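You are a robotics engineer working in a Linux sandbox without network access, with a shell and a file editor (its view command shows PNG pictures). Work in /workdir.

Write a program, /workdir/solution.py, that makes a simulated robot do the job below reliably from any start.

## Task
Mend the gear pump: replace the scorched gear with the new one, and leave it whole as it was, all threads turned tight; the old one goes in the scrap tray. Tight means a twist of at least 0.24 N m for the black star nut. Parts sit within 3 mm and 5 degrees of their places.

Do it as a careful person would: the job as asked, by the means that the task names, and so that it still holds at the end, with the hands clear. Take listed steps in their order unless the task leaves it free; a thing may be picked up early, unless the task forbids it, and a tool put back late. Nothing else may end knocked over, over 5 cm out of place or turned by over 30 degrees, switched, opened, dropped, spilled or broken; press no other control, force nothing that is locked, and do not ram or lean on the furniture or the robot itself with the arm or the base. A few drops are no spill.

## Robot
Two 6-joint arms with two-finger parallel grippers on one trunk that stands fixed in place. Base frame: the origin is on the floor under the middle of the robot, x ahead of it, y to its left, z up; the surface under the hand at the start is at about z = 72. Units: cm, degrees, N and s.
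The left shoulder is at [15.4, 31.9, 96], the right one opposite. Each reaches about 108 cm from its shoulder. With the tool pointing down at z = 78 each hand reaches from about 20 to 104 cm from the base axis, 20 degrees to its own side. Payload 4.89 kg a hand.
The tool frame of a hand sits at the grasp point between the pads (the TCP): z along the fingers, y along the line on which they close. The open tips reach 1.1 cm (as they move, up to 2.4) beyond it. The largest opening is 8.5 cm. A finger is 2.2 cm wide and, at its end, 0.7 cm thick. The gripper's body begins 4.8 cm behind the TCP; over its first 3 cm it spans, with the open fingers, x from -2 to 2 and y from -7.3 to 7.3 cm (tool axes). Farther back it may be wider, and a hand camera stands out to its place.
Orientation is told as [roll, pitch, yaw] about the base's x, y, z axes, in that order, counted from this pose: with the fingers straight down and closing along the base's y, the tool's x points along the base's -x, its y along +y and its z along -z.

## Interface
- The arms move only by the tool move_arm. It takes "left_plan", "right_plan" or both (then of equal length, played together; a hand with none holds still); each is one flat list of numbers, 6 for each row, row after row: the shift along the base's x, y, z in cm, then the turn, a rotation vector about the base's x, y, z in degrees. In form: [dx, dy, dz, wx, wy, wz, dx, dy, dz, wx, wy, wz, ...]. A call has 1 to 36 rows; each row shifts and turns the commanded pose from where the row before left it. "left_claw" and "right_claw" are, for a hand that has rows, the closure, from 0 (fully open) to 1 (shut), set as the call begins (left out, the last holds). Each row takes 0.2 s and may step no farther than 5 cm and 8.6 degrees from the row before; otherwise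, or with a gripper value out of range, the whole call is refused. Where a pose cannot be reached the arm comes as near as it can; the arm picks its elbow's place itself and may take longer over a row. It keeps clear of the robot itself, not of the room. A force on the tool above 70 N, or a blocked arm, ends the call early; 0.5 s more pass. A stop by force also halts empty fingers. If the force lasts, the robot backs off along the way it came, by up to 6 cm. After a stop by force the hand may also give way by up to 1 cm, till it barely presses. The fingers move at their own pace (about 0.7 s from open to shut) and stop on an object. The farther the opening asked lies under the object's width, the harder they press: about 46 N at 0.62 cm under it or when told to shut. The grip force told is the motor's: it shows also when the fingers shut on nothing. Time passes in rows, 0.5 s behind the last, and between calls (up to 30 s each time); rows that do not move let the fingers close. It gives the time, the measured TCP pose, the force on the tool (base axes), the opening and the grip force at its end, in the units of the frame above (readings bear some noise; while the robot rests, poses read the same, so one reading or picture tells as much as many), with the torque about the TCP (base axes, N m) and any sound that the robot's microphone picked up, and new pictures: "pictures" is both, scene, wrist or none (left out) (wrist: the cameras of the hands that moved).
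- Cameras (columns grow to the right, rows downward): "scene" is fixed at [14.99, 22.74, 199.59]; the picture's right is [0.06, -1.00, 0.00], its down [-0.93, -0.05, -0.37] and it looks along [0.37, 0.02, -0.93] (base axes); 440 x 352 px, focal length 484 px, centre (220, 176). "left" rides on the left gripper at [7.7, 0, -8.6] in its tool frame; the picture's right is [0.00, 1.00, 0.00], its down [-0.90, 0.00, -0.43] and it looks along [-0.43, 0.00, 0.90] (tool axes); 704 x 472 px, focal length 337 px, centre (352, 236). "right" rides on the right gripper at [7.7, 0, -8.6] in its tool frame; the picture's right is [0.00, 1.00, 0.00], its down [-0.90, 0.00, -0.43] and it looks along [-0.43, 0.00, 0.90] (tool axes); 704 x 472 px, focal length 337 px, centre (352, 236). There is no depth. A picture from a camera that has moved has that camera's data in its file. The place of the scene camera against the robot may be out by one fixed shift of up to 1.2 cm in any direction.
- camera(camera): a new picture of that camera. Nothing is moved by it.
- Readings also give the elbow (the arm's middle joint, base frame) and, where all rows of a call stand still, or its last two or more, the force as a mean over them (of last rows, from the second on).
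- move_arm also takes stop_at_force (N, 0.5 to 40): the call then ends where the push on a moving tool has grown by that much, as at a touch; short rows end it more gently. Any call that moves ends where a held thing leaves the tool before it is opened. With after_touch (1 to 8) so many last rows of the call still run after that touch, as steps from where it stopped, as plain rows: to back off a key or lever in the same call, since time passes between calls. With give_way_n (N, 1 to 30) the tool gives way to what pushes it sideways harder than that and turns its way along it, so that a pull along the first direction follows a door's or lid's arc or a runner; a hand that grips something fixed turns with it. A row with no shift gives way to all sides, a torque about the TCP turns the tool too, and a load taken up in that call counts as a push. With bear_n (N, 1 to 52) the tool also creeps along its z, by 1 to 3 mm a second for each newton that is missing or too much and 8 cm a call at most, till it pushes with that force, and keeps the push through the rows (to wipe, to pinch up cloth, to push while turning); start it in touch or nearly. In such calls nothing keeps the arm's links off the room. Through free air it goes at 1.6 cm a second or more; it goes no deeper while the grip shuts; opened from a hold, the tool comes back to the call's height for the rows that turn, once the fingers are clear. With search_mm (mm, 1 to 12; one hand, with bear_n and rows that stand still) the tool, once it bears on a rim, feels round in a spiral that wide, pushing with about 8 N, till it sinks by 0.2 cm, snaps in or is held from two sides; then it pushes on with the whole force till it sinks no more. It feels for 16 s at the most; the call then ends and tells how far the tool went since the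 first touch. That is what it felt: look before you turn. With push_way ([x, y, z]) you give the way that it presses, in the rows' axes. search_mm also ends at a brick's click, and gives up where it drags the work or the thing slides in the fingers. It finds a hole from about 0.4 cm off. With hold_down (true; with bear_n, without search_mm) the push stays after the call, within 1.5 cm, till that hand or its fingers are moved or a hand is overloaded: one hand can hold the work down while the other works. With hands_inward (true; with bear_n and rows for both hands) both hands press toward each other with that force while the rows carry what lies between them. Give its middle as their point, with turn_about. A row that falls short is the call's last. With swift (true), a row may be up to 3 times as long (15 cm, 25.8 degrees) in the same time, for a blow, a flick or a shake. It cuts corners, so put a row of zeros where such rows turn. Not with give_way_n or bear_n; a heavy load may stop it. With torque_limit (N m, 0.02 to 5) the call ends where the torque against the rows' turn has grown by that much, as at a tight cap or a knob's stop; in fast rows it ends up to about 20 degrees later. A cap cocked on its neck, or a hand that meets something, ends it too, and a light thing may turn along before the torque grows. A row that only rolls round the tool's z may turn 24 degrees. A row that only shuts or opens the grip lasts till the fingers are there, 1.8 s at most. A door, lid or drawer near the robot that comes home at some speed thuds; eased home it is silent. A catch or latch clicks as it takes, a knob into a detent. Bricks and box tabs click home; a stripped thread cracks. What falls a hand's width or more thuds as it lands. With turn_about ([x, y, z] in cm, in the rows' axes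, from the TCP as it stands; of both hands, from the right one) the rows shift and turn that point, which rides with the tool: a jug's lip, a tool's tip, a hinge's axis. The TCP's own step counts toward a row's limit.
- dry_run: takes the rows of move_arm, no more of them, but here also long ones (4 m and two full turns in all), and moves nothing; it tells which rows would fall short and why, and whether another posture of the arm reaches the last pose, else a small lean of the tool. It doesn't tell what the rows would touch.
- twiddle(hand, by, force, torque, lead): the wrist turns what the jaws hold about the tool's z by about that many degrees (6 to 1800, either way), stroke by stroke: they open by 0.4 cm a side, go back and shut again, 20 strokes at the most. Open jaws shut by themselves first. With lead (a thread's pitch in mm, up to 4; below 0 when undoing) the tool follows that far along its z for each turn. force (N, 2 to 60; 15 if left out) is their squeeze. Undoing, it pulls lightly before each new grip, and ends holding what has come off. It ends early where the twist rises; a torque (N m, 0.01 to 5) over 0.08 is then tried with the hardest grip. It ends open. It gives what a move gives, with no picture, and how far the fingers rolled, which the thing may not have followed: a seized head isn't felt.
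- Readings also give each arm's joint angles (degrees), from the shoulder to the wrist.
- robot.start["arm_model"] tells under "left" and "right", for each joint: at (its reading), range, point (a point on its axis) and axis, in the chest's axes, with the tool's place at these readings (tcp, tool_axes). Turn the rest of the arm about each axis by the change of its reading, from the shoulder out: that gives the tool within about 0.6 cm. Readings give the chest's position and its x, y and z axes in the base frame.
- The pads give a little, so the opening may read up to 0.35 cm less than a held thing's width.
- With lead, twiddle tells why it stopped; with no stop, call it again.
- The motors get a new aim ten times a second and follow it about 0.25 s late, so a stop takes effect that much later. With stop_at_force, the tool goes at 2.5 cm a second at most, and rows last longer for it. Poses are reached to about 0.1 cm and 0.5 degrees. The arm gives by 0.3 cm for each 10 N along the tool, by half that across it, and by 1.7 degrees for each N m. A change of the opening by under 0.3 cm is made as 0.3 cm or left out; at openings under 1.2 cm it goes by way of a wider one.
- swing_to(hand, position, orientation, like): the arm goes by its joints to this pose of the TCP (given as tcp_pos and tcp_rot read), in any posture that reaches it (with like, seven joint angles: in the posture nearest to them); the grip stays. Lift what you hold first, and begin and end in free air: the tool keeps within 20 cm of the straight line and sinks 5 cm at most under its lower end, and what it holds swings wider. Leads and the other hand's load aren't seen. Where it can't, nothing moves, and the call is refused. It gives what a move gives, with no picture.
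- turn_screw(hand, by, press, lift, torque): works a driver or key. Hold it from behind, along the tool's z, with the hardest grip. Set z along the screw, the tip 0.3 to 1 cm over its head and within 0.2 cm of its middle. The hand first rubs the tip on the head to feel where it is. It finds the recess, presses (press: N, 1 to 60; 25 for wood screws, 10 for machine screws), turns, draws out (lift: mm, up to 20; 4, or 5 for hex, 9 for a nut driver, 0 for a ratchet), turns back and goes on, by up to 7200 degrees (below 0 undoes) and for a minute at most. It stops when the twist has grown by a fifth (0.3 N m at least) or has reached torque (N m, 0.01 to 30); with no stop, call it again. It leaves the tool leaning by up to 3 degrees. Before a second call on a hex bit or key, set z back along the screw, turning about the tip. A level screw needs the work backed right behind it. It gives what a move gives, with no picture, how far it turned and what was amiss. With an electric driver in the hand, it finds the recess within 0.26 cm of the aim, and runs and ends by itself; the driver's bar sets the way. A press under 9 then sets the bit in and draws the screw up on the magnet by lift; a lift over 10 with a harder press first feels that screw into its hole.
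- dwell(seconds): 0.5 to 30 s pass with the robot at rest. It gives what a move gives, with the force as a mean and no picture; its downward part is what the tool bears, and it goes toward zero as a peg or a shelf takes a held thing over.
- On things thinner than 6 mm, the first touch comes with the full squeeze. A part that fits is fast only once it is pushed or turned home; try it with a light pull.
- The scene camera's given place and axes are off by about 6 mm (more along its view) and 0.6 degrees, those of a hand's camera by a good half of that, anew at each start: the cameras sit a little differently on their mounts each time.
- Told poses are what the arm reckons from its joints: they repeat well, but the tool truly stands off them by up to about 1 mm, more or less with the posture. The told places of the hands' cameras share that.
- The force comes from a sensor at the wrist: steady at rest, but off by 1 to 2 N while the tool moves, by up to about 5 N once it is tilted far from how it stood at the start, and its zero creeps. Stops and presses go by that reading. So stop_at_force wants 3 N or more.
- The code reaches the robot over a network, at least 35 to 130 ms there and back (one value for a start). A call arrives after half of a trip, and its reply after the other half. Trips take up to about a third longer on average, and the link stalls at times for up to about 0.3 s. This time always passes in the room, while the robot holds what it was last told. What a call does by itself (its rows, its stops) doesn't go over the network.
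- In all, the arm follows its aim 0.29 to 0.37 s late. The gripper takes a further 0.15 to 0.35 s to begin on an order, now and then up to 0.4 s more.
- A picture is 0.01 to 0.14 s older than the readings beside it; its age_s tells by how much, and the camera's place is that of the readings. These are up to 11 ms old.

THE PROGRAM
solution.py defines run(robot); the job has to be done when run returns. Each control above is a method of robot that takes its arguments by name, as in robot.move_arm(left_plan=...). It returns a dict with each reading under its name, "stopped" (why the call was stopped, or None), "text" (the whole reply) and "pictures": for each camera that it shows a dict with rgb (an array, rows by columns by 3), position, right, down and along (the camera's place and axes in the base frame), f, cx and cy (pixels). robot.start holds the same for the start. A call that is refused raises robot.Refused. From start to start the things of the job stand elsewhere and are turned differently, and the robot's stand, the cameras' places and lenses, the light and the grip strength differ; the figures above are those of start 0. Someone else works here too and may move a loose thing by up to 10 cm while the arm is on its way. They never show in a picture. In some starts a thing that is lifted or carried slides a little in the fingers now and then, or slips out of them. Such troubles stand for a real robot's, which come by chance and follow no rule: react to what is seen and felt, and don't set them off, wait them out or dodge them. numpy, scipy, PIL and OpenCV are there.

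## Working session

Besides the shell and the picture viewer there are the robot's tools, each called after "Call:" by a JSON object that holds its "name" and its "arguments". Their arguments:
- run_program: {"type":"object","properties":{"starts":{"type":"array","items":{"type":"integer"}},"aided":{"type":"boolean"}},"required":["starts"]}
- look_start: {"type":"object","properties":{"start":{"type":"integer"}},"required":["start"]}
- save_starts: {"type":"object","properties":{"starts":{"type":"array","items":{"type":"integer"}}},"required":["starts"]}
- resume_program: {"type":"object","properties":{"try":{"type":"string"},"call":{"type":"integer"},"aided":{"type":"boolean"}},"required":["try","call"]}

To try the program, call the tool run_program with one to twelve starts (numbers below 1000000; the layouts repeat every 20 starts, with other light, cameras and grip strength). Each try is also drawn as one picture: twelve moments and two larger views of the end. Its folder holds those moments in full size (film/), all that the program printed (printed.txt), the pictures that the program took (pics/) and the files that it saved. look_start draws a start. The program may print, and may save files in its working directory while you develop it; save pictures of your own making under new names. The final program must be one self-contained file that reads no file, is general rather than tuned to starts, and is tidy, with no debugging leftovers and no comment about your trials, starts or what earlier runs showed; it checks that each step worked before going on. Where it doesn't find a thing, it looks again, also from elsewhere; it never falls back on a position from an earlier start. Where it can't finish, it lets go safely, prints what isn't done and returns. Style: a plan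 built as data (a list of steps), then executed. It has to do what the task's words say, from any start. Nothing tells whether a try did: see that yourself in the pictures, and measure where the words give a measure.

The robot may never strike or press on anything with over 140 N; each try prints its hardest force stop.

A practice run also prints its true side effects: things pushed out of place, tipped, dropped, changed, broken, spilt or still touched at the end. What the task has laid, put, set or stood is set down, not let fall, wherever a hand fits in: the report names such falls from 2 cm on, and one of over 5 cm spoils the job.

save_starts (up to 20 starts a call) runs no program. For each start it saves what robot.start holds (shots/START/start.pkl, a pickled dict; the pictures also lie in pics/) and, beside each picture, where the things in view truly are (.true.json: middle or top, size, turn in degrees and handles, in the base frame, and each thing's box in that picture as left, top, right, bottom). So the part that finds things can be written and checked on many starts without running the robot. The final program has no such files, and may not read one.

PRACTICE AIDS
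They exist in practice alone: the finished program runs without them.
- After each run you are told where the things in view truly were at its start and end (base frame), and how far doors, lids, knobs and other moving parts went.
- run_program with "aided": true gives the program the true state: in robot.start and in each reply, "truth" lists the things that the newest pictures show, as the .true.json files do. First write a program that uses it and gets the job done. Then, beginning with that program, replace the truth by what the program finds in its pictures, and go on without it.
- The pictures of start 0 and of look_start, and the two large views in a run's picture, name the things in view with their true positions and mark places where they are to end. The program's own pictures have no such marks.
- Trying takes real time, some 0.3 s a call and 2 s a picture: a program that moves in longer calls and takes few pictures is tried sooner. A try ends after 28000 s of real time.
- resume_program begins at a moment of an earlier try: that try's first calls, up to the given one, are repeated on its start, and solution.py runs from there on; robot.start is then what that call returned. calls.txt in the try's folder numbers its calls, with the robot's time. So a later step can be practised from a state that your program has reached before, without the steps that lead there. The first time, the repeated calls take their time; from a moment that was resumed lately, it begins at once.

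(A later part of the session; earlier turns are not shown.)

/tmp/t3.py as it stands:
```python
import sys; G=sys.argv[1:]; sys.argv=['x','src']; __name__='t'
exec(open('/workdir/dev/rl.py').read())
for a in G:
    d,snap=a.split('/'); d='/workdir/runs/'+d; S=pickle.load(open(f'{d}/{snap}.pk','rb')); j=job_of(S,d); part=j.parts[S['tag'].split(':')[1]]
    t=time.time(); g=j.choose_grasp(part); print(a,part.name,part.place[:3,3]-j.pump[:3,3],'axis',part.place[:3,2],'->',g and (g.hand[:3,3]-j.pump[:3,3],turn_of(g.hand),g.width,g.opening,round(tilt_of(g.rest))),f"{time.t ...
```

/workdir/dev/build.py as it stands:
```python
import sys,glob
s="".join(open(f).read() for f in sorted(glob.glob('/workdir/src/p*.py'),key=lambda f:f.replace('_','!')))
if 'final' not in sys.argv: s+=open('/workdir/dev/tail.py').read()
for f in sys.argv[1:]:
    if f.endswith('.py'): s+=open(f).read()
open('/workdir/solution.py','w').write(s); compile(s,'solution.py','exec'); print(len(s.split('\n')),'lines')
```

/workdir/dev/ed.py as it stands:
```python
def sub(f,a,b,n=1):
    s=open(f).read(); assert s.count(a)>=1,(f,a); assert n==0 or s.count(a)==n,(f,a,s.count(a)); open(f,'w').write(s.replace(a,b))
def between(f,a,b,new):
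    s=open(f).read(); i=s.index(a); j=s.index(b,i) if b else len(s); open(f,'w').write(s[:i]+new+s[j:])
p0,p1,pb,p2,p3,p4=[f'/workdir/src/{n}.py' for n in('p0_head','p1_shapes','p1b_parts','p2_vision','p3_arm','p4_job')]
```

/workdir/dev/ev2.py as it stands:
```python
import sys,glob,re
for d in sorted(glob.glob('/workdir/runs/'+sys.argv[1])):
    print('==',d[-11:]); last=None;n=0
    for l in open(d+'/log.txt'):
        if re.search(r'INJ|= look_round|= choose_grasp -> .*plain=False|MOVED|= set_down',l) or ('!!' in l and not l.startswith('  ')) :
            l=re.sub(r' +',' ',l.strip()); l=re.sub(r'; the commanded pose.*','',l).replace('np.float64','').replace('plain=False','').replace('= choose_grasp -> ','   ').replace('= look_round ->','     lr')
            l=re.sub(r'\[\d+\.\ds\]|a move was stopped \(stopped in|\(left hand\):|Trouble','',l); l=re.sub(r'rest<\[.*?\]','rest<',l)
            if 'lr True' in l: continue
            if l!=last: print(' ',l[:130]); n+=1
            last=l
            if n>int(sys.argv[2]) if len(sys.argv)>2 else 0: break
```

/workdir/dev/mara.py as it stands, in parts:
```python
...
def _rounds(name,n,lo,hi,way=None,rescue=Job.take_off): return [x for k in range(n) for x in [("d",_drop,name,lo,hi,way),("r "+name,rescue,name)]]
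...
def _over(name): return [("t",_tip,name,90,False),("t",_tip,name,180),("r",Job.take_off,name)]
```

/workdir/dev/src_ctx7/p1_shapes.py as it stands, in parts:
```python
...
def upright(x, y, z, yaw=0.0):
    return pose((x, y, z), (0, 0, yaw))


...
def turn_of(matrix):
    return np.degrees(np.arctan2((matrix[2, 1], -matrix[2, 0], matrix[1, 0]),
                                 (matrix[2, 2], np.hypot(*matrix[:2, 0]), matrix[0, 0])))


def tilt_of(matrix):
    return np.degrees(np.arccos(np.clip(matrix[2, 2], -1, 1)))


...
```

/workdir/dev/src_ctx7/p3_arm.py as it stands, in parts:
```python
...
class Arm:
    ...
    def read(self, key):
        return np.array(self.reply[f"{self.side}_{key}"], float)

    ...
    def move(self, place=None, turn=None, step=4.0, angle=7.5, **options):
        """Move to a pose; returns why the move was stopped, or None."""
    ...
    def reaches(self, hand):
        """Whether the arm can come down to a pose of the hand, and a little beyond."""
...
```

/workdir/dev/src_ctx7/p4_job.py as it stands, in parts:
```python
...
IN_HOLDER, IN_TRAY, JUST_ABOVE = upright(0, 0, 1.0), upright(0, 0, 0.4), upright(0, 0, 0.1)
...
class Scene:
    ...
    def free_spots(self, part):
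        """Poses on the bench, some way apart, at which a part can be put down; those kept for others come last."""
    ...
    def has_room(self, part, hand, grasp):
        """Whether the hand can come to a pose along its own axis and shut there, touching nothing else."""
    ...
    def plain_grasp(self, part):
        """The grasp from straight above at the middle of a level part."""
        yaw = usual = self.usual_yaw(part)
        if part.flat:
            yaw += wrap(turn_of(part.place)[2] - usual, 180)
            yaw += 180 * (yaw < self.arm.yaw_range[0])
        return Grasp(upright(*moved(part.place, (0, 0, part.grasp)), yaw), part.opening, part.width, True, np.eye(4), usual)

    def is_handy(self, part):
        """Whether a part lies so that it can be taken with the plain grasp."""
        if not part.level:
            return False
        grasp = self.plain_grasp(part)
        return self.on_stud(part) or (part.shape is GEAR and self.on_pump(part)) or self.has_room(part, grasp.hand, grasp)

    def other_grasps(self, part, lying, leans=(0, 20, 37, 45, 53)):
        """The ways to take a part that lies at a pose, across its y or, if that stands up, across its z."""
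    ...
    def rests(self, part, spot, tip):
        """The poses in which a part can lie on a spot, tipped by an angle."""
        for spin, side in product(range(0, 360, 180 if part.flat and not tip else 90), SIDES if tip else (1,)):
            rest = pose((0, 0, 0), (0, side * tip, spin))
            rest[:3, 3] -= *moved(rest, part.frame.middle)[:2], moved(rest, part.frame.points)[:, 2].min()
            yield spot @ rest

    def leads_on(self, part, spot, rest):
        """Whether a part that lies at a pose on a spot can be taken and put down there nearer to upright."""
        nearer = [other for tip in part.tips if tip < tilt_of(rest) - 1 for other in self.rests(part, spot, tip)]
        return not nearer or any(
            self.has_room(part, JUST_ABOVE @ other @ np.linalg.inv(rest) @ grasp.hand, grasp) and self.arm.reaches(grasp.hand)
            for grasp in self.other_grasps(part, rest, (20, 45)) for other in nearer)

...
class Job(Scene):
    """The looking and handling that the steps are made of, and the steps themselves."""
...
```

View /workdir/view/m1.png

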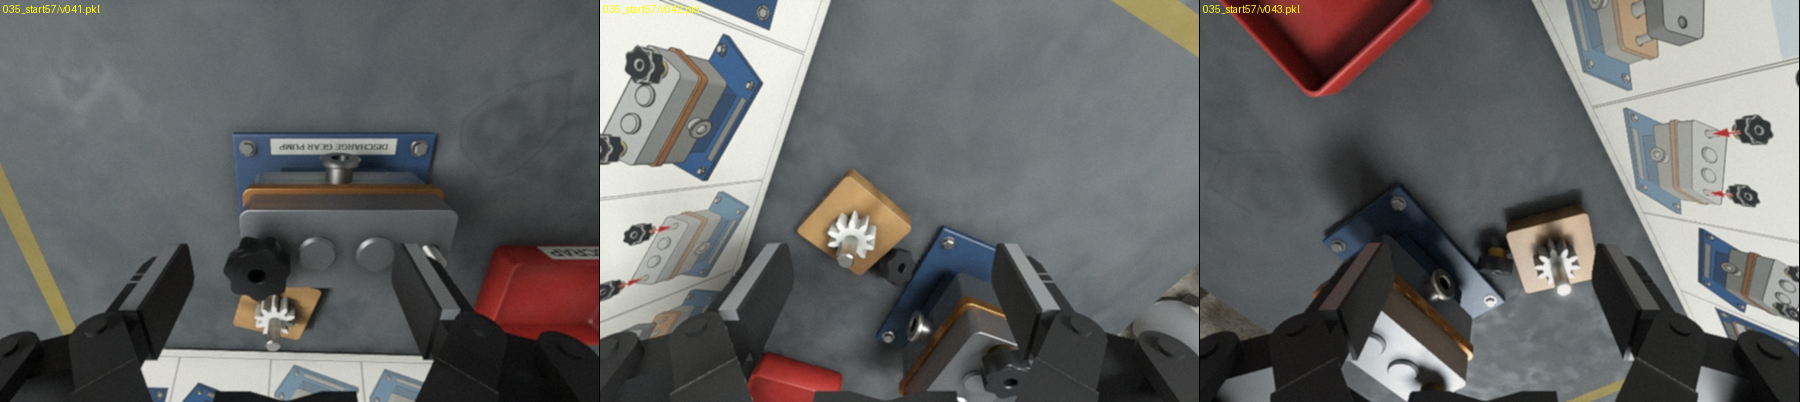

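```bash
cd /workdir && cat > /tmp/e1.py <<'E'
exec(open('/workdir/dev/ed.py').read())
between(p4,'    def leads_on(self','class Job(Scene)','''    def leads_on(self, part, spot, rest):
        """Whether a part that lies at a pose on a spot can be taken and put down there nearer to upright."""
        shifts = [other @ np.linalg.inv(rest) for tip in part.tips if tip < tilt_of(rest) - 1
                  for other in self.rests(part, spot, tip)]
        return any(self.has_room(part, JUST_ABOVE @ shift @ grasp.hand, grasp)
                   and self.arm.reaches(grasp.hand) and self.arm.reaches(shift @ grasp.hand)
                   for grasp in self.other_grasps(part, rest, (20, 45)) for shift in shifts)

    def choose_grasp(self, part):
        """The plain grasp, or else another; round parts are taken with level jaws if there is room for that."""
        if self.is_handy(part):
            return self.plain_grasp(part)
        square, _, level = np.degrees(np.arctan2(part.place[:3, 1], part.place[:3, 0]))
        if part.flat:
            choices = [[0]]
        elif abs(part.place[2, 2]) > 0.9:
            choices = [[level, *(square + np.arange(0, 180, 30))], square + np.arange(15, 180, 30)]
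        else:
            choices = [[level], *[[level + aside, level - aside] for aside in range(15, 90, 15)]]
        for rolls in choices:
            grasps = [grasp for roll in rolls for grasp in self.other_grasps(part, part.place @ upright(0, 0, 0, roll))]
            grasp = self.first_useful(part, sorted(grasps, key=lambda grasp: grasp.cost))
            if grasp:
                return grasp
        return None

    def first_useful(self, part, grasps):
        """The first grasp with which a part can be put down nearer to upright, or where that can be done next."""
        spots = list(islice(self.free_spots(part), 20)) if grasps else []
        for tip, fussy, spot in product(part.tips, (True, False), spots):
            nearer = tip < max(1, tilt_of(part.place) - 30)
            if not nearer and (not fussy or np.linalg.norm((spot - part.place)[:2, 3]) < 3):
                continue
            for rest in self.rests(part, spot, tip):
                moves = ((grasp, rest @ np.linalg.inv(grasp.lying) @ grasp.hand) for grasp in grasps)
                grasp, hand = next((move for move in moves if self.has_room(part, JUST_ABOVE @ move[1], move[0])
                                    and self.arm.reaches(move[0].hand) and self.arm.reaches(move[1])), (None, None))
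                if grasp and (not (tip and fussy) or self.leads_on(part, spot, rest)):
                    part.spot, grasp.yaw = spot, turn_of(hand)[2]
                    grasp.rest = np.linalg.inv(spot) @ rest @ np.linalg.inv(grasp.lying) @ part.place
                    return grasp
        return None


''')
E
sed -n '/def first_useful/,/^class Job/p' src/p4_job.py | head -20
```

```text
    def first_useful(self, part, grasps):
        """Of some grasps, the first with which a part can be put down as near to upright as it gets; keeps that spot."""
        spots = list(islice(self.free_spots(part), 20)) if grasps else []
        for tip, spot in product(part.tips, spots):
            rests = list(self.rests(part, spot, tip))
            for grasp in grasps:
                hands = [(rest, rest @ np.linalg.inv(grasp.lying) @ grasp.hand) for rest in rests]
                for rest, hand in sorted(hands, key=lambda pair: abs(turn_of(pair[1])[2] - turn_of(grasp.hand)[2])):
                    if not self.has_room(part, JUST_ABOVE @ hand, grasp):
                        continue
                    if not self.leads_on(part, spot, rest):
                        rests = [other for other in rests if other is not rest]
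                    elif self.arm.reaches(grasp.hand) and self.arm.reaches(hand):
                        part.spot, grasp.yaw = spot, turn_of(hand)[2]
                        grasp.rest = np.linalg.inv(spot) @ rest @ np.linalg.inv(grasp.lying) @ part.place
                        return grasp
        return None


class Job(Scene):
```

```bash
cd /workdir && python - <<'E'
s=open('/tmp/e1.py').read()
i=s.index('        for tip, fussy, spot'); j=s.index("        return None\n\n\n''')")
s=s[:i]+'''        for tip, look_ahead, spot in product(part.tips, (True, False), spots):
            nearer, elsewhere = tip < max(1, tilt_of(part.place) - 30), np.linalg.norm((spot - part.place)[:2, 3]) > 3
            useful = tip > 0 and (nearer or elsewhere) if look_ahead else nearer
            rests = list(self.rests(part, spot, tip)) if useful else []
            for grasp in grasps:
                hands = [(rest, rest @ np.linalg.inv(grasp.lying) @ grasp.hand) for rest in rests]
                for rest, hand in sorted(hands, key=lambda pair: abs(turn_of(pair[1])[2] - turn_of(grasp.hand)[2])):
                    if not self.has_room(part, JUST_ABOVE @ hand, grasp):
                        continue
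                    if look_ahead and not self.leads_on(part, spot, rest):
                        rests = [other for other in rests if other is not rest]
                    elif self.arm.reaches(grasp.hand) and self.arm.reaches(hand):
                        part.spot, grasp.yaw = spot, turn_of(hand)[2]
                        grasp.rest = np.linalg.inv(spot) @ rest @ np.linalg.inv(grasp.lying) @ part.place
                        return grasp
'''+s[j:]
exec(s)
E
sed -i 's/round(tilt_of(g.rest))/round(tilt_of(g.rest)),part.spot[:2,3],round(g.yaw)/' /tmp/t3.py
grep -E "SNAP.*choose" runs/035_start61/log.txt | awk '{print $2}' | tr '\n' ' '
(python /tmp/t3.py 035_start61/s02 035_start61/s03 035_start61/s05 035_start61/s09 035_start61/s10 035_start61/s12 > /tmp/a.txt &  python /tmp/t3.py 035_start61/s30 035_start61/s31 035_start61/s40 035_start57/s02 035_start57/s05 > /tmp/b.txt; wait); cat /tmp/a.txt /tmp/b.txt
```

```text
s02 s03 s04 s05 s06 s07 s09 s10 s12 s13 s14 s15 s16 s17 s18 s19 s21 s22 s24 s25 s28 s30 s31 s32 s33 s34 s35 s36 s37 s38 s39 s40 s41 s42 s43 s44 s45 s46 s47 s48 s49 s50 s51 s52 s53 s54 s55 s56 s58 s60 s61 s62 s63 s64 s65 s66 s67 s68 s69 s70 s71 035_start61/s02 first nut [ 7.9 -0.4  2.1] axis [-0. -0. -1.] -> (array([8.7, 0.1, 3. ]), array([-1.2, 20. , 29.6]), 3.25, 5.05, 180, array([63.5, 10. ]), -90) 37s
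035_start61/s03 first nut [ 13.9 -10.1   2.1] axis [ 0. -0. -1.] -> (array([ 13.2, -11.2,   2.6]), array([   1.1,   53. , -119.1]), 3.25, 5.05, 90, array([63.5, 10. ]), 90) 45s
035_start61/s05 first nut [ 14.  -10.1   2.1] axis [ 0.  0. -1.] -> (array([ 13.3, -11.2,   2.6]), array([   1.2,   53. , -119. ]), 3.25, 5.05, 90, array([63.5, 10. ]), 90) 41s
035_start61/s09 first nut [ 15.4 -10.    1.6] axis [-1.  0. -0.] -> (array([13.9, -9.9,  3.3]), array([ 0. , -0.1, -1.9]), 3.25, 5.05, 90, array([65.5,  2. ]), 90) 28s
035_start61/s10 first nut [14.4 -8.9  1.6] axis [ 0. -1. -0.] -> (array([ 14.5, -12.4,   2.8]), array([  0. ,  45. , -88.4]), 3.25, 5.05, 0, array([63.5, 10. ]), 90) 8s
035_start61/s12 first nut [16.6  4.1  2.1] axis [-0.  0. -1.] -> (array([15.7,  4.6,  3. ]), array([ -0.1, -20. , -30. ]), 3.25, 5.05, 180, array([63.5, 10. ]), 90) 30s
035_start61/s30 second nut [17.6 -4.1  2.1] axis [-0.  0. -1.] -> (array([16.2, -4.1,  2.8]), array([  0.2, -20. ,  -0.1]), 3.25, 5.05, 180, array([39.5, 26. ]), -90) 44s
035_start61/s31 second nut [-10.    6.2   2.1] axis [ 0. -0. -1.] -> (array([-10.7,   7.4,   2.6]), array([ -2.2,  53. , 118.2]), 3.25, 5.05, 90, array([39.5, 26. ]), -90) 76s
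035_start61/s40 second nut [-10.    6.2   2.1] axis [ 0.  0. -1.] -> (array([-10.7,   7.4,   2.6]), array([ -2. ,  53. , 118.4]), 3.25, 5.05, 90, array([39.5, 26. ]), -90) 46s
035_start57/s02 first nut [20.5  6.2  2.1] axis [-0.9  0.1 -0.3] -> (array([18.5,  6.5,  3.3]), array([ -0. , -17.4,  -7.7]), 3.25, 5.05, 90, array([57.6,  3. ]), -90) 43s
035_start57/s05 first nut [ 7.7 -2.2  0.5] axis [-0.5 -0.5  0.7] -> None 21s
```

```bash
cd /workdir && sed -n 583,603p runs/035_start61/log.txt | cut -c1-260; sed -n 772,786p runs/035_start61/log.txt | cut -c1-260; grep -c "left the tool" runs/035_start61/log.txt; grep -c "> lift" runs/035_start61/log.txt
```

```text
   = choose_grasp -> G<[64.46  9.74 74.96] [-0.6 20.  -7.4]> open5.05 plain=False rest<[ 0.  -0.   2.1] [180.   -0.  150.1]> yaw-90 [75.0s]
   #445 t921  p[66.87 14.84 86.92] r[   0.2   -0.1 -125.2] F[0.  0.5 0.5] Tz-0.03 g8.53/0.0 
   #446 t925 left_c=0.41 p[66.12  9.54 86.95] r[-0.7 19.9 -7.6] F[1.4 0.6 0.2] Tz0.0 g5.04/0.0 
   #447 t929 stop_a=12 left_c=0.41 p[66.14  9.58 79.67] r[-0.7 19.9 -7.7] F[0.8 0.5 0.6] Tz0.0 g5.04/0.0 
   #448 t932 stop_a=6 p[64.39  9.69 74.92] r[-0.7 19.9 -7.7] F[0.7 0.8 0.3] Tz0.01 g5.04/0.0 
   #449 t934 left_c=1.00 p[64.39  9.71 74.96] r[-0.7 19.9 -7.3] F[1.2 0.9 0.3] Tz0.01 g3.25/40.8 HELD [-0.21  0.   -2.05] yaw -37.0 tilt 180
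  > lift()
   #450 t936 stop_a=20 p[64.38  9.71 76.92] r[-0.7 19.9 -7.3] F[ 1.5  0.7 -0.7] Tz0.0 g3.25/41.0 HELD [-0.21  0.   -2.01] yaw -37.0 tilt 180
  > set_down( <[63.49  9.97 74.04] [180.   -0.  150.1]>)
   #451 t938  p[64.41  9.7  88.1 ] r[-0.7 19.9 -7.3] F[ 1.2  0.4 -1.1] Tz-0.04 g3.25/40.7 HELD [-0.21  0.01 -2.1 ] yaw -37.0 tilt 180
   #452 t941  p[63.47  8.98 88.08] r[ -0.1  20.4 -89.8] F[1.  0.8 0.2] Tz0.03 g3.25/40.4 HELD [-0.21  0.04 -2.08] yaw -119.0 tilt 179
   #453 t946 stop_a=12 p[63.51  8.98 77.95] r[ -0.1  20.4 -89.8] F[0.3 0.3 0.1] Tz0.0 g3.25/40.6 HELD [-0.22 -0.   -2.05] yaw -119.0 tilt 179
   > see_grip()
    PIC v045 #454
    = locate_in_hand( LOOSE_NUT <[-0.62  0.   -1.18] [-162.2   10.  -118.3]>) -> (<[-0.51 -0.   -1.18] [-162.2   10.  -118.3]>, 0.56) 
   = see_grip -> True 
   #455 t947 stop_a=12 p[63.48  9.11 77.96] r[ -0.2  20.4 -89.8] F[-0.2  0.1  0.8] Tz-0.03 g3.25/40.4 HELD [-0.19  0.03 -2.05] yaw -119.0 tilt 179
   #456 t949 stop_a=5 p[63.55  9.01 76.77] r[ -0.2  20.4 -89.8] F[0.5 0.3 0.8] Tz0.01 g2.24/40.3 HELD [ 0.01  0.26 -3.16] yaw -98.0 tilt 101 stopped in row 5 (left hand): the held thing left the tool; the commanded pose is now the measured one
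  !! set_down Trouble('the first nut is not in the hand')
 !! take_off Trouble('the first nut is not in the hand')
 > recover()
   = choose_grasp -> G<[63.96  7.57 74.75] [  0.   45.  -88.4]> open5.05 plain=False rest<[0. 0. 0.] [   0.     0.  -179.4]> yaw90 [7.0s]
   #574 t1123  p[66.98 14.52 86.97] r[  -0.1    0.1 -124.7] F[-0.2 -0.3  0. ] Tz-0.04 g8.53/0.0 
   #575 t1124  p[66.98 14.52 86.95] r[  -0.1    0.1 -124.7] F[-0.1 -0.2  0.3] Tz-0.03 g8.53/0.1 
   #576 t1125  p[64.05  3.94 86.96] r[  0.2   0.2 -88.1] F[ 0.4 -0.1  0.6] Tz-0.02 g8.53/0.0 
   #577 t1129  p[64.16  3.96 86.92] r[  0.2  45.1 -87.9] F[ 1.6 -0.5 -0.1] Tz0.18 g8.53/0.1 
   #578 t1131 left_c=0.41 p[64.15  3.98 86.94] r[  0.2  45.1 -88. ] F[ 1.8 -0.2 -0.4] Tz0.19 g5.04/0.1 
   #579 t1135 stop_a=12 left_c=0.41 p[64.12  3.97 78.3 ] r[  0.2  45.1 -88. ] F[ 1.3  0.3 -0.3] Tz0.15 g5.04/0.1 
   #580 t1139 stop_a=6 p[64.    7.53 74.81] r[  0.1  45.1 -88. ] F[1.  0.2 0.1] Tz0.12 g5.04/0.0 
   #581 t1141 left_c=1.00 p[64.    7.52 74.82] r[  0.2  45.1 -88. ] F[1.1 0.2 0.3] Tz0.11 g3.25/40.9 HELD [-0.96 -0.02 -2.55] yaw 0.0 tilt 90
  > lift()
   #582 t1142 stop_a=20 p[63.99  7.53 76.75] r[  0.1  45.1 -88. ] F[ 1.2  1.  -0.5] Tz0.12 g3.25/40.9 HELD [-0.93 -0.01 -2.56] yaw 0.0 tilt 90
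  > set_down( <[63.49  9.97 71.94] [   0.     0.  -179.4]>)
   #583 t1144  p[63.98  7.55 88.71] r[  0.2  45.1 -87.9] F[ 1.4  0.6 -0.4] Tz0.14 g0.0/31.1 HELD [ -1.3  -14.22 -10.34] yaw -90.0 tilt 0 heard: thud stopped in row 5 (left hand): the held thing left the tool; the commanded pose is now the measured one
  !! set_down Trouble('a move was stopped (stopped in row 5 (left hand): the held thing left the tool; the commanded pose is now the measured one)')
 !! take_off Trouble('a move was stopped (stopped in row 5 (left hand): the held thing left the tool; the commanded pose is now the measured one)')
16
66
```

```bash
cd /workdir && cat > dev/m_d.py <<'E'

PLAN=PLAN[:3]+_rounds("first nut",1,2,16)+_over("first nut")+_rounds("second nut",1,0,7)+[PLAN[5]]+_over("cover")
E
python dev/build.py dev/mara.py dev/m_d.py
```

```text
1753 lines
```

Call:
{"name": "run_program", "arguments": {"starts": [61,66,67,68], "aided": true}}

```text
start 61: the program ran to its end; ended at 2022 s after 1009 calls; force stops 0; side effects: none; picture: runs/037_start61/film.png
truly, at the start (base frame, cm): new gear middle [55.9, 0.5, 75.5], turned -50.0 degrees; bronze wear plate middle [49.5, 20.0, 78.6], turned -90.0 degrees; gear pump cover middle [49.5, 20.0, 80.3], turned -90.0 degrees; black star nut middle [49.5, 24.7, 82.3], turned -90.0 degrees; black star nut middle [49.5, 15.3, 82.3], turned -90.0 degrees; scrap top [60.0, 42.0, 72.4], turned -90.0 degrees; wooden gear holder middle [55.9, 0.5, 72.9], turned -50.0 degrees; scrap tray middle [60.0, 42.0, 73.5], turned -90.0 degrees; gear pump leaflet middle [78.2, 27.2, 85.3], turned -89.0 degrees; thin blue hose middle [59.9, -22.7, 72.4]; thin blue hose middle [49.2, -22.7, 72.4]
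truly, at the end (base frame, cm): steel drive gear middle [49.5, 21.6, 78.3], turned -90.0 degrees; new gear middle [55.9, 0.5, 75.5], turned -50.0 degrees; bronze wear plate middle [49.5, 20.0, 78.6], turned -90.0 degrees; gear pump cover middle [56.5, 46.3, 73.3], turned 83.0 degrees; black star nut middle [63.5, 9.4, 73.0], turned 48.0 degrees; black star nut middle [63.4, 18.2, 73.0], turned -125.0 degrees; scorched gear middle [49.5, 18.4, 78.3], turned -72.0 degrees; scrap top [64.3, 43.6, 72.4], turned -97.0 degrees; scrap tray middle [64.3, 43.6, 73.5], turned -97.0 degrees; gear pump leaflet middle [78.9, 27.0, 85.3], turned -92.0 degrees; blue hose coupler middle [36.2, -33.2, 72.8], turned -127.0 degrees
Trouble with the step to t: a move was stopped (stopped in row 21 (left hand): the held thing left the tool; the commanded pose is now the measured one).
Trouble with the step to t: the fingers cannot get at the cover.
Trouble with the step to t: the fingers cannot get at the cover.
Trouble with the step to t: the fingers cannot get at the cover.
Trouble with the step to t: the fingers cannot get at the cover.
Trouble with the step to t: the fingers cannot get at the cover.
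Trouble with the step to t: the fingers cannot get at the cover.
Trouble with the step to t: the fingers cannot get at the cover.
Not done: t; t; r.

start 66: the program ran to its end; ended at 1025 s after 600 calls; force stops 0; side effects: none; picture: runs/037_start66/film.png
truly, at the start (base frame, cm): new gear middle [50.8, 6.9, 75.5], turned -80.0 degrees; bronze wear plate middle [44.5, 25.0, 78.6], turned -90.0 degrees; gear pump cover middle [44.5, 25.0, 80.3], turned -90.0 degrees; black star nut middle [44.5, 29.7, 82.3], turned -90.0 degrees; black star nut middle [44.5, 20.3, 82.3], turned -90.0 degrees; scrap top [55.0, 47.0, 72.4], turned -90.0 degrees; scrap tray middle [55.0, 47.0, 73.5], turned -90.0 degrees; wooden gear holder middle [50.8, 6.9, 72.9], turned -80.0 degrees; gear pump leaflet middle [73.0, 17.1, 85.3], turned -88.0 degrees; thin blue hose middle [44.2, -17.7, 72.4]; thin blue hose middle [54.9, -17.7, 72.4]; thin blue hose middle [33.5, -17.7, 72.4]
truly, at the end (base frame, cm): new gear middle [50.8, 6.9, 75.5], turned -80.0 degrees; bronze wear plate middle [44.5, 25.0, 78.6], turned -90.0 degrees; gear pump cover middle [44.5, 25.0, 80.3], turned -90.0 degrees; black star nut middle [34.7, 19.1, 73.7], turned 0.0 degrees; black star nut middle [44.5, 20.3, 82.3], turned -90.0 degrees; wooden gear holder middle [50.8, 6.9, 72.9], turned -80.0 degrees; scrap tray middle [55.0, 47.0, 73.5], turned -90.0 degrees; gear pump leaflet middle [73.0, 17.1, 85.3], turned -88.0 degrees
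Trouble with the step to t: the fingers cannot get at the first nut.
Trouble with the step to t: the fingers cannot get at the first nut.
Trouble with the step to t: the fingers cannot get at the first nut.
Trouble with the step to t: the fingers cannot get at the first nut.
Trouble with the step to t: the fingers cannot get at the first nut.
Trouble with the step to t: the fingers cannot get at the first nut.
Trouble with the step to t: the fingers cannot get at the first nut.
Trouble with the step to t: the fingers cannot get at the first nut.
Not done: t; r; d; r second nut; take off the cover; t; t; r.

start 67: the program ran to its end; ended at 897 s after 536 calls; force stops 0; side effects: none; picture: runs/037_start67/film.png
truly, at the start (base frame, cm): new gear middle [54.6, 10.9, 75.5], turned -78.0 degrees; bronze wear plate middle [44.5, 25.0, 78.6], turned -90.0 degrees; gear pump cover middle [44.5, 25.0, 80.3], turned -90.0 degrees; black star nut middle [44.5, 29.7, 82.3], turned -90.0 degrees; black star nut middle [44.5, 20.3, 82.3], turned -90.0 degrees; scrap top [55.0, 47.0, 72.4], turned -90.0 degrees; scrap tray middle [55.0, 47.0, 73.5], turned -90.0 degrees; wooden gear holder middle [54.6, 10.9, 72.9], turned -78.0 degrees; thin blue hose middle [44.2, -17.7, 72.4]; thin blue hose middle [54.9, -17.7, 72.4]; thin blue hose middle [33.5, -17.7, 72.4]
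truly, at the end (base frame, cm): new gear middle [54.6, 10.9, 75.5], turned -78.0 degrees; bronze wear plate middle [44.5, 25.0, 78.6], turned -90.0 degrees; gear pump cover middle [44.5, 25.0, 80.3], turned -90.0 degrees; black star nut middle [35.4, 19.0, 73.7], turned -3.0 degrees; black star nut middle [44.5, 20.3, 82.3], turned -90.0 degrees; scrap top [55.0, 47.0, 72.4], turned -90.0 degrees; wooden gear holder middle [54.6, 10.9, 72.9], turned -78.0 degrees; scrap tray middle [55.0, 47.0, 73.5], turned -90.0 degrees; gear pump leaflet middle [72.9, 29.3, 85.3], turned -93.0 degrees
Trouble with the step to t: the fingers cannot get at the first nut.
Trouble with the step to t: the fingers cannot get at the first nut.
Trouble with the step to t: the fingers cannot get at the first nut.
Trouble with the step to t: the fingers cannot get at the first nut.
Trouble with the step to t: the fingers cannot get at the first nut.
Trouble with the step to t: the fingers cannot get at the first nut.
Trouble with the step to t: the fingers cannot get at the first nut.
Trouble with the step to t: the fingers cannot get at the first nut.
Not done: t; r; d; r second nut; take off the cover; t; t; r.

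start 68: the program ran to its end; ended at 1096 s after 640 calls; force stops 0; side effects: none; picture: runs/037_start68/film.png
truly, at the start (base frame, cm): new gear middle [55.4, -10.1, 75.5], turned -114.0 degrees; bronze wear plate middle [54.5, 15.0, 78.6], turned -90.0 degrees; gear pump cover middle [54.5, 15.0, 80.3], turned -90.0 degrees; black star nut middle [54.5, 19.7, 82.3], turned -90.0 degrees; black star nut middle [54.5, 10.3, 82.3], turned -90.0 degrees; scrap top [65.0, 37.0, 72.4], turned -90.0 degrees; scrap tray middle [65.0, 37.0, 73.5], turned -90.0 degrees; wooden gear holder middle [55.4, -10.1, 72.9], turned -114.0 degrees
truly, at the end (base frame, cm): new gear middle [55.4, -10.1, 75.5], turned -114.0 degrees; bronze wear plate middle [54.5, 15.0, 78.6], turned -90.0 degrees; gear pump cover middle [54.5, 15.0, 80.3], turned -90.0 degrees; black star nut middle [54.5, 19.7, 82.3], turned -90.0 degrees; black star nut middle [68.6, 21.4, 73.6], turned -180.0 degrees; scrap top [65.0, 37.1, 72.4], turned -90.0 degrees; gear pump leaflet middle [85.1, 11.0, 85.3], turned -80.0 degrees; scrap tray middle [65.0, 37.1, 73.5], turned -90.0 degrees; blue hose coupler middle [41.2, -38.2, 72.8], turned -127.0 degrees; blue hose coupler middle [45.8, -38.2, 72.8], turned -146.0 degrees
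Trouble with the step to t: the fingers cannot get at the first nut.
Trouble with the step to t: the fingers cannot get at the first nut.
Trouble with the step to t: the fingers cannot get at the first nut.
Trouble with the step to t: the fingers cannot get at the first nut.
Trouble with the step to t: the fingers cannot get at the first nut.
Trouble with the step to t: the fingers cannot get at the first nut.
Trouble with the step to t: the fingers cannot get at the first nut.
Trouble with the step to t: the fingers cannot get at the first nut.
Not done: t; r; d; r second nut; take off the cover; t; t; r.
```

```bash
cd /workdir && python dev/ev2.py '037_start61' 60; python dev/ev2.py '037_start66' 14;  python dev/ev2.py '037_start68' 14
```

```text
== 037_start61
  INJ first nut at [2.9 5. ] -> [([15.5, 4.7, 1.1], -15.0, 180), ([0.0, -4.7, 10.4], -90.0, 0)] gap 0.0
     G<[64.13 26.18 74.52] [ 0.5 53. 120.4]> open5.05  rest< [ 90. -58.9 -180. ]> yaw90 
     G<[63.84 11.13 75.54] [ 18.5 -35.5 -100.9]> open5.05  rest< [ 0. -0. 130.9]> yaw-90 
     G<[66.26 0.49 74.61] [ 0. 45. -60.]> open5.05  rest< [ -90. 49.3 -180. ]> yaw90 
  INJ tip 90 first nut -> [([14.2, -9.9, 1.8], 180.0, 90), ([0.0, -4.7, 10.4], -90.0, 0)]
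     G<[63.23 11.6 75.28] [-24. 50.5 70.5]> open5.05  rest< [180. -0. 178.1]> yaw-90 
  INJ tip 180 first nut -> [([-9.9, 6.1, 1.1], -41.0, 180), ([0.0, -4.7, 10.4], -90.0, 0)]
     G<[39.56 27.08 74.65] [ -0.4 -37. -89.8]> open5.05  rest< [-90. -23.5 -0. ]> yaw-90 
     G<[65.7 2.22 76.02] [-0. -0.1 89.6]> open5.05  rest< [-90. -14.8 180. ]> yaw-90 
     G<[63.48 8.27 75.45] [ -0. -45. 88.7]> open5.05  rest< [ -0. -0. -119.8]> yaw-90 
  INJ second nut at [ 0.4 -4.6] -> [([14.0, -10.6, 1.1], 48.0, 0), ([17.6, 1.1, 1.4], -84.0, 44)] gap 0.0
     G<[66.66 20.24 75.5 ] [ 20.4 0. -32.2]> open5.05  rest< [ 0. -0. -0.6]> yaw-90 
  MOVED scrap tray [60.0, 42.0, 73.5] [59.9, 43.5, 73.5]
     G<[43.47 38.9 74.46] [ 0. 45. -90.4]> open7.0  rest< [ -0.1 -90. -89.8]> yaw180 
  !! set_down (' row 21  the held thing left the tool
  MOVED scrap tray [59.9, 43.5, 73.5] [64.3, 43.6, 73.5]
  MOVED gear pump leaflet [78.2, 27.2, 85.3] [78.9, 27.0, 85.3]
  !! pick ('the fingers cannot get at the cover')
== 037_start66
  INJ first nut at [12.6 5.9] -> [([12.8, 5.9, 1.0], -174.0, 0), ([-0.0, -4.8, 10.3], -90.0, 0)] gap 0.0
     G<[57.28 31.02 75.16] [ 0. -0. -30.]> open5.05  rest< [ 0. -0. 99.6]> yaw-0 
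     G<[58.01 30.19 74.82] [ 0. -37. 60.]> open5.05  rest< [90. -0.7 -0. ]> yaw-90 
  INJ tip 90 first nut -> [([-9.8, -6.0, 1.7], 0.0, 90), ([-0.0, -4.8, 10.3], -90.0, 0)]
  !! pick ('the fingers cannot get at the first nut')
== 037_start68
  INJ first nut at [8.4 1.7] -> [([-0.0, 4.7, 10.3], -90.0, 0), ([7.9, 11.0, 1.7], -101.0, 90)] gap 0.0
     G<[63.59 25.79 75.13] [ 0. 20. -11.8]> open5.05  rest< [90. 2.7 -0. ]> yaw-90 
     G<[68.73 19.36 75.69] [ -0. -37. 90.4]> open5.05  rest< [ 0. 0. -163.6]> yaw90 
     G<[69.32 3.64 74.67] [ 0. 45. -60.]> open5.05  rest< [-90. 12.6 180. ]> yaw90 
  INJ tip 90 first nut -> [([-0.0, 4.7, 10.3], -90.0, 0), ([14.1, 6.4, 1.6], -180.0, 90)]
  !! pick ('the fingers cannot get at the first nut')
```

```bash
cd /workdir && n=$(grep -n "MOVED scrap tray \[60.0" runs/037_start61/log.txt | cut -d: -f1); sed -n "$((n-45)),$((n+62))p" runs/037_start61/log.txt | cut -c1-220 | grep -v "= locate\|= fit_free"
```

```text
    = make_out -> ((<[66.59 21.63 72.45] [ 40.3 -20.1  57.4]>, 0.55), (<[66.59 21.62 72.45] [-33.1 -31.1 177.1]>, 0.54), (<[71.06 15.35 74.02] [ 79.7  -5.  -88.2]>, 0.14)) [10.2s]
   = look_round -> True [12.5s]
  > keep_spot( second nut)
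  > pick( second nut)
   SNAP s11 choose_grasp:second nut lastpic v073
   > choose_grasp( second nut)
   = choose_grasp -> G<[66.66 20.24 75.5 ] [ 20.4   0.  -32.2]> open5.05 plain=False rest<[-0. -0.  0.] [ 0.  -0.  -0.6]> yaw-90 [22.8s]
   #779 t1414  p[67.08 20.72 85.84] r[   0.6   -7.5 -124.9] F[0.2 0.3 0.7] Tz-0.03 g8.48/0.0 
   #780 t1418 left_c=0.41 p[65.74 18.74 85.8 ] r[ 20.9  -7.  -34.7] F[0.5 0.  0.7] Tz0.03 g5.07/0.0 
   #781 t1421 stop_a=12 left_c=0.41 p[65.77 18.73 80.19] r[ 21.   -7.  -34.7] F[0.3 0.4 1.5] Tz0.02 g5.07/0.1 
   #782 t1424 stop_a=6 p[66.66 20.26 75.45] r[ 21.   -7.  -34.7] F[ 0.2 -0.6  1.1] Tz0.04 g5.07/0.1 
   #783 t1426 left_c=1.00 p[66.66 20.26 75.44] r[ 21.   -7.  -34.7] F[ 0.4 -0.9  1.2] Tz0.05 g3.25/40.2 HELD [-0.4  -0.01 -2.25] yaw -85.0 tilt 44
  > lift()
   #784 t1427 stop_a=20 p[66.63 20.28 77.49] r[ 21.   -7.  -34.7] F[ 0.5 -0.7  0.2] Tz0.05 g3.25/41.0 HELD [-0.36  0.01 -2.21] yaw -85.0 tilt 44
  > set_down( <[63.5  17.96 71.9 ] [ 0.  -0.  -0.6]>)
   #785 t1429  p[66.6  20.27 87.82] r[ 21.   -7.  -34.7] F[ 0.5 -1.   0.1] Tz0.06 g3.25/40.6 HELD [-0.34  0.02 -2.25] yaw -85.0 tilt 44
   #786 t1431  p[66.61 20.25 87.86] r[  0.4  -7.7 -32. ] F[ 0.  -0.8  0.8] Tz0.0 g3.25/40.8 HELD [-0.34  0.02 -2.24] yaw -92.0 tilt 40
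   #787 t1433  p[63.43 19.46 87.81] r[  0.5  -7.6 -89.9] F[ 1.1 -0.3  0.1] Tz-0.04 g3.25/40.7 HELD [-0.35 -0.05 -2.28] yaw -150.0 tilt 41
   #788 t1437  p[63.48 19.49 87.87] r[  0.7 -47.8 -90.1] F[ 1.4 -2.3  0.8] Tz-0.16 g3.25/40.7 HELD [-0.38 -0.   -2.22] yaw -143.0 tilt 0
   #789 t1438  p[63.47 19.49 87.86] r[  0.7 -47.7 -90.1] F[ 1.6 -2.5  0.6] Tz-0.18 g3.25/40.8 HELD [-0.37  0.01 -2.21] yaw -143.0 tilt 0
   #790 t1443 stop_a=12 p[63.47 19.42 77.85] r[  0.7 -47.7 -90.1] F[ 1.5 -2.5  0.3] Tz-0.17 g3.25/40.7 HELD [-0.34  0.01 -2.23] yaw -143.0 tilt 0
   > see_grip()
    PIC v074 #791
   = see_grip -> True [5.7s]
   #792 t1450 stop_a=12 p[62.81 20.16 77.77] r[  0.7 -58.2 -72.4] F[ 1.3 -2.1  0.1] Tz-0.06 g3.25/41.0 HELD [-0.34 -0.06 -2.24] yaw -125.0 tilt 10
   #793 t1452 stop_a=5 p[62.79 20.15 75.59] r[  0.7 -58.2 -72.5] F[ 1.3 -2.9  0.4] Tz-0.02 g3.25/40.8 HELD [-0.36 -0.04 -2.25] yaw -125.0 tilt 10
   #794 t1454 stop_a=4 p[62.76 20.13 74.93] r[  0.6 -58.1 -72.4] F[ 1.4 -3.1  1.6] Tz-0.02 g3.25/41.2 HELD [-0.39 -0.   -2.27] yaw -125.0 tilt 10 stopped in row 7 (left hand): the force on the tool changed by as much as 
   > release()
    #795 t1455 left_c=0.41 p[62.75 20.14 74.92] r[  0.7 -58.  -72.4] F[ 1.6 -3.4 -0.1] Tz-0.04 g5.04/0.1 
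    #796 t1457  p[61.37 24.6  78.65] r[  0.7 -58.1 -72.4] F[ 1.8 -2.8  0.4] Tz-0.09 g5.04/0.0 
  > find( second nut)
   > look_round( second nut <[63.5  17.96 71.9 ] [ 0.  -0.  -0.6]>)
    #798 t1458  p[61.37 24.58 87.54] r[  0.7 -58.  -72.4] F[ 1.  -2.6 -0.3] Tz-0.01 g5.04/0.1 
    #799 t1461  p[61.38 24.53 87.57] r[  0.3  -7.6 -72.3] F[ 0.3 -0.1  0.7] Tz-0.03 g5.04/0.0 
    #800 t1464  p[54.42 17.95 87.55] r[ 0.4 -7.7 -0.1] F[0.7 0.  1. ] Tz-0.01 g5.04/0.0 
    #801 t1465  p[54.44 17.96 87.55] r[ 0.4 -7.7 -0.2] F[ 1.3 -0.4  0.8] Tz0.0 g5.04/0.1 
    #802 t1467 left_c=0.00 p[54.44 17.96 87.55] r[ 0.4 -7.7 -0.2] F[ 0.8 -0.2  1. ] Tz0.0 g8.53/0.0 
    #803 t1468 stop_a=12 left_c=0.00 p[54.48 17.95 85.38] r[ 0.4 -7.6 -0.2] F[ 0.  -0.3  0.6] Tz0.0 g8.53/0.0 
    PIC v075 #804
    MOVED scrap tray [60.0, 42.0, 73.5] [59.9, 43.5, 73.5]
    #806 t1469  p[54.5  17.95 85.69] r[ 0.4 -7.7 -0.2] F[0.5 0.6 0.5] Tz-0.03 g8.53/0.1 
    #807 t1473 left_c=0.00 p[67.28  9.79 85.66] r[  0.4  -7.8 114.8] F[ 0.3  0.1 -0.1] Tz-0.01 g8.53/0.0 
    #808 t1474 stop_a=12 left_c=0.00 p[67.26  9.78 85.39] r[  0.4  -7.8 114.8] F[ 0.  -0.8  1.4] Tz-0.03 g8.53/0.0 
    PIC v076 #809
    #811 t1475  p[67.27  9.77 85.71] r[  0.4  -7.8 114.8] F[0.2 0.2 1. ] Tz-0.02 g8.53/0.0 
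    #812 t1482 left_c=0.00 p[66.88 22.87 85.7 ] r[   0.7   -7.6 -125. ] F[ 1.  -0.7  1. ] Tz-0.05 g8.53/0.0 
    #813 t1483 stop_a=12 left_c=0.00 p[66.89 22.87 85.39] r[   0.7   -7.6 -124.9] F[0.6 0.  0.2] Tz-0.02 g8.53/0.1 
    PIC v077 #814
    > places_round( [63.5  17.96 73.4 ] (-5, -5) (5, 5) 30000)
    = places_round -> [30000] 
    > make_out( second nut (, , ) [45000] (<[63.5  17.96 71.9 ] [ 0.  -0.  -0.6]>))
    = make_out -> ((<[63.39 18.13 71.83] [-0.4  0.3 16.8]>, 0.63), (<[63.38 18.13 71.83] [-0.4  0.5 16.4]>, 0.62), (<[70.43 13.98 75.39] [93.4 12.  85.4]>, 0.11)) [7.9s]
   = look_round -> True [10.1s]
   > look_down_on( second nut)
    #815 t1494  p[66.89 22.88 85.7 ] r[   0.7   -7.6 -124.9] F[ 0.7  0.  -0.5] Tz-0.04 g8.53/0.0 
    #816 t1499 left_c=0.46 p[63.36 18.11 85.68] r[ 0.3 -7.5  0.1] F[ 0.2 -0.6  1.5] Tz-0.01 g4.63/0.0 
    #817 t1501 stop_a=12 left_c=0.46 p[63.41 18.12 81.05] r[ 0.3 -7.5  0. ] F[0.4 0.1 1. ] Tz0.01 g4.63/0.0 
    PIC v078 #818
   = look_down_on -> True 
 > take_off( cover)
  > find( cover)
   > look_down_on( cover)
    #819 t1503  p[63.35 18.12 85.72] r[ 0.3 -7.5  0. ] F[ 0.1 -0.4  1. ] Tz-0.01 g4.63/0.1 
    #820 t1506 left_c=0.13 p[49.45 20.01 87.46] r[  0.8  -7.6 -90.2] F[ 0.6 -0.8  0.6] Tz-0.03 g7.44/0.0 
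    #821 t1507 left_c=0.13 p[49.45 20.   87.45] r[  0.7  -7.6 -90.2] F[ 0.8 -1.1  0.4] Tz-0.03 g7.44/0.1 
    PIC v079 #822
   = look_down_on -> True 
  > keep_spot( cover)
  > pick( cover)
   > choose_grasp( cover)
   = choose_grasp -> G<[49.5  19.92 81.5 ] [  0.    0.  -90.2]> open7.4 plain=True rest<[0. 0. 0.] [ 0. -0.  0.]> yaw-90 
   #824 t1509 left_c=0.13 p[49.49 19.87 86.47] r[  0.7  -7.6 -90.1] F[0.4 0.2 1.2] Tz-0.04 g7.44/0.0 
   #825 t1512 stop_a=6 p[49.44 19.9  81.44] r[  0.7  -7.6 -90.1] F[ 0.1 -0.6  1.2] Tz-0.01 g7.44/0.1 
   PIC v080 #826
   #827 t1514 left_c=1.00 p[49.43 19.9  81.45] r[  0.7  -7.6 -90.2] F[-1.2 -0.9  0.9] Tz-0.07 g5.2/40.8 HELD [-0.25  0.06 -1.13] yaw -90.0 tilt 0
  > lift()
   #828 t1517 stop_a=20 p[49.42 19.86 85.11] r[  0.7  -7.6 -90.2] F[-0.1 -0.7 -3.9] Tz-0.03 g5.2/40.8 HELD [-0.29 -0.03 -1.08] yaw -90.0 tilt 0
  > set_down( <[43.5  39.97 71.9 ] [  0.   -0.  -90.1]>)
   #829 t1518  p[49.45 19.88 85.7 ] r[  0.7  -7.6 -90.2] F[ 0.4 -0.4 -3.5] Tz-0.04 g5.2/41.0 HELD [-0.26  0.04 -1.07] yaw -90.0 tilt 0
   #830 t1520  p[43.46 39.58 85.65] r[  0.5  -7.6 -90.2] F[ 0.4 -0.7 -3. ] Tz-0.03 g5.2/40.7 HELD [-0.27  0.03 -1.12] yaw -90.0 tilt 0
   #831 t1524 stop_a=12 p[43.47 39.56 77.4 ] r[  0.6  -7.6 -90.2] F[ 0.2 -1.1 -3.1] Tz-0.03 g5.2/41.1 HELD [-0.28  0.02 -1.07] yaw -90.0 tilt 0
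   > see_grip()
    PIC v081 #832
   = see_grip -> True 
   #833 t1527 stop_a=12 p[43.49 39.86 77.45] r[  0.7 -15.  -90.2] F[ 0.5 -0.5 -3.3] Tz-0.04 g5.2/40.7 HELD [-0.34 -0.   -1.1 ] yaw -90.0 tilt 7
   #834 t1529 stop_a=5 p[43.46 39.93 75.26] r[  0.7 -14.9 -90.2] F[ 0.  -1.  -2.6] Tz-0.03 g5.2/41.0 HELD [-0.27  0.03 -1.13] yaw -90.0 tilt 7
   #835 t1530 stop_a=4 p[43.5  39.92 75.14] r[  0.7 -14.9 -90.2] F[ 0.3 -0.6 -2.6] Tz-0.03 g5.2/40.7 HELD [-0.27 -0.01 -1.11] yaw -90.0 tilt 7 stopped in row 3 (left hand): the force on the tool changed by as much as was
   > release()
    #836 t1531 left_c=0.13 p[43.5  39.93 75.15] r[  0.7 -14.9 -90.2] F[ 0.3 -0.4  0.8] Tz-0.03 g7.49/0.1 
    #837 t1533  p[43.47 40.69 81.13] r[  0.7 -14.9 -90.2] F[ 0.9 -0.7  0.7] Tz-0.06 g7.49/0.1 
  > find( cover)
   > look_down_on( cover)
    #838 t1534  p[43.45 40.67 85.91] r[  0.7 -14.9 -90.2] F[ 0.7 -1.1 -0.6] Tz-0.06 g7.49/0.0 
```

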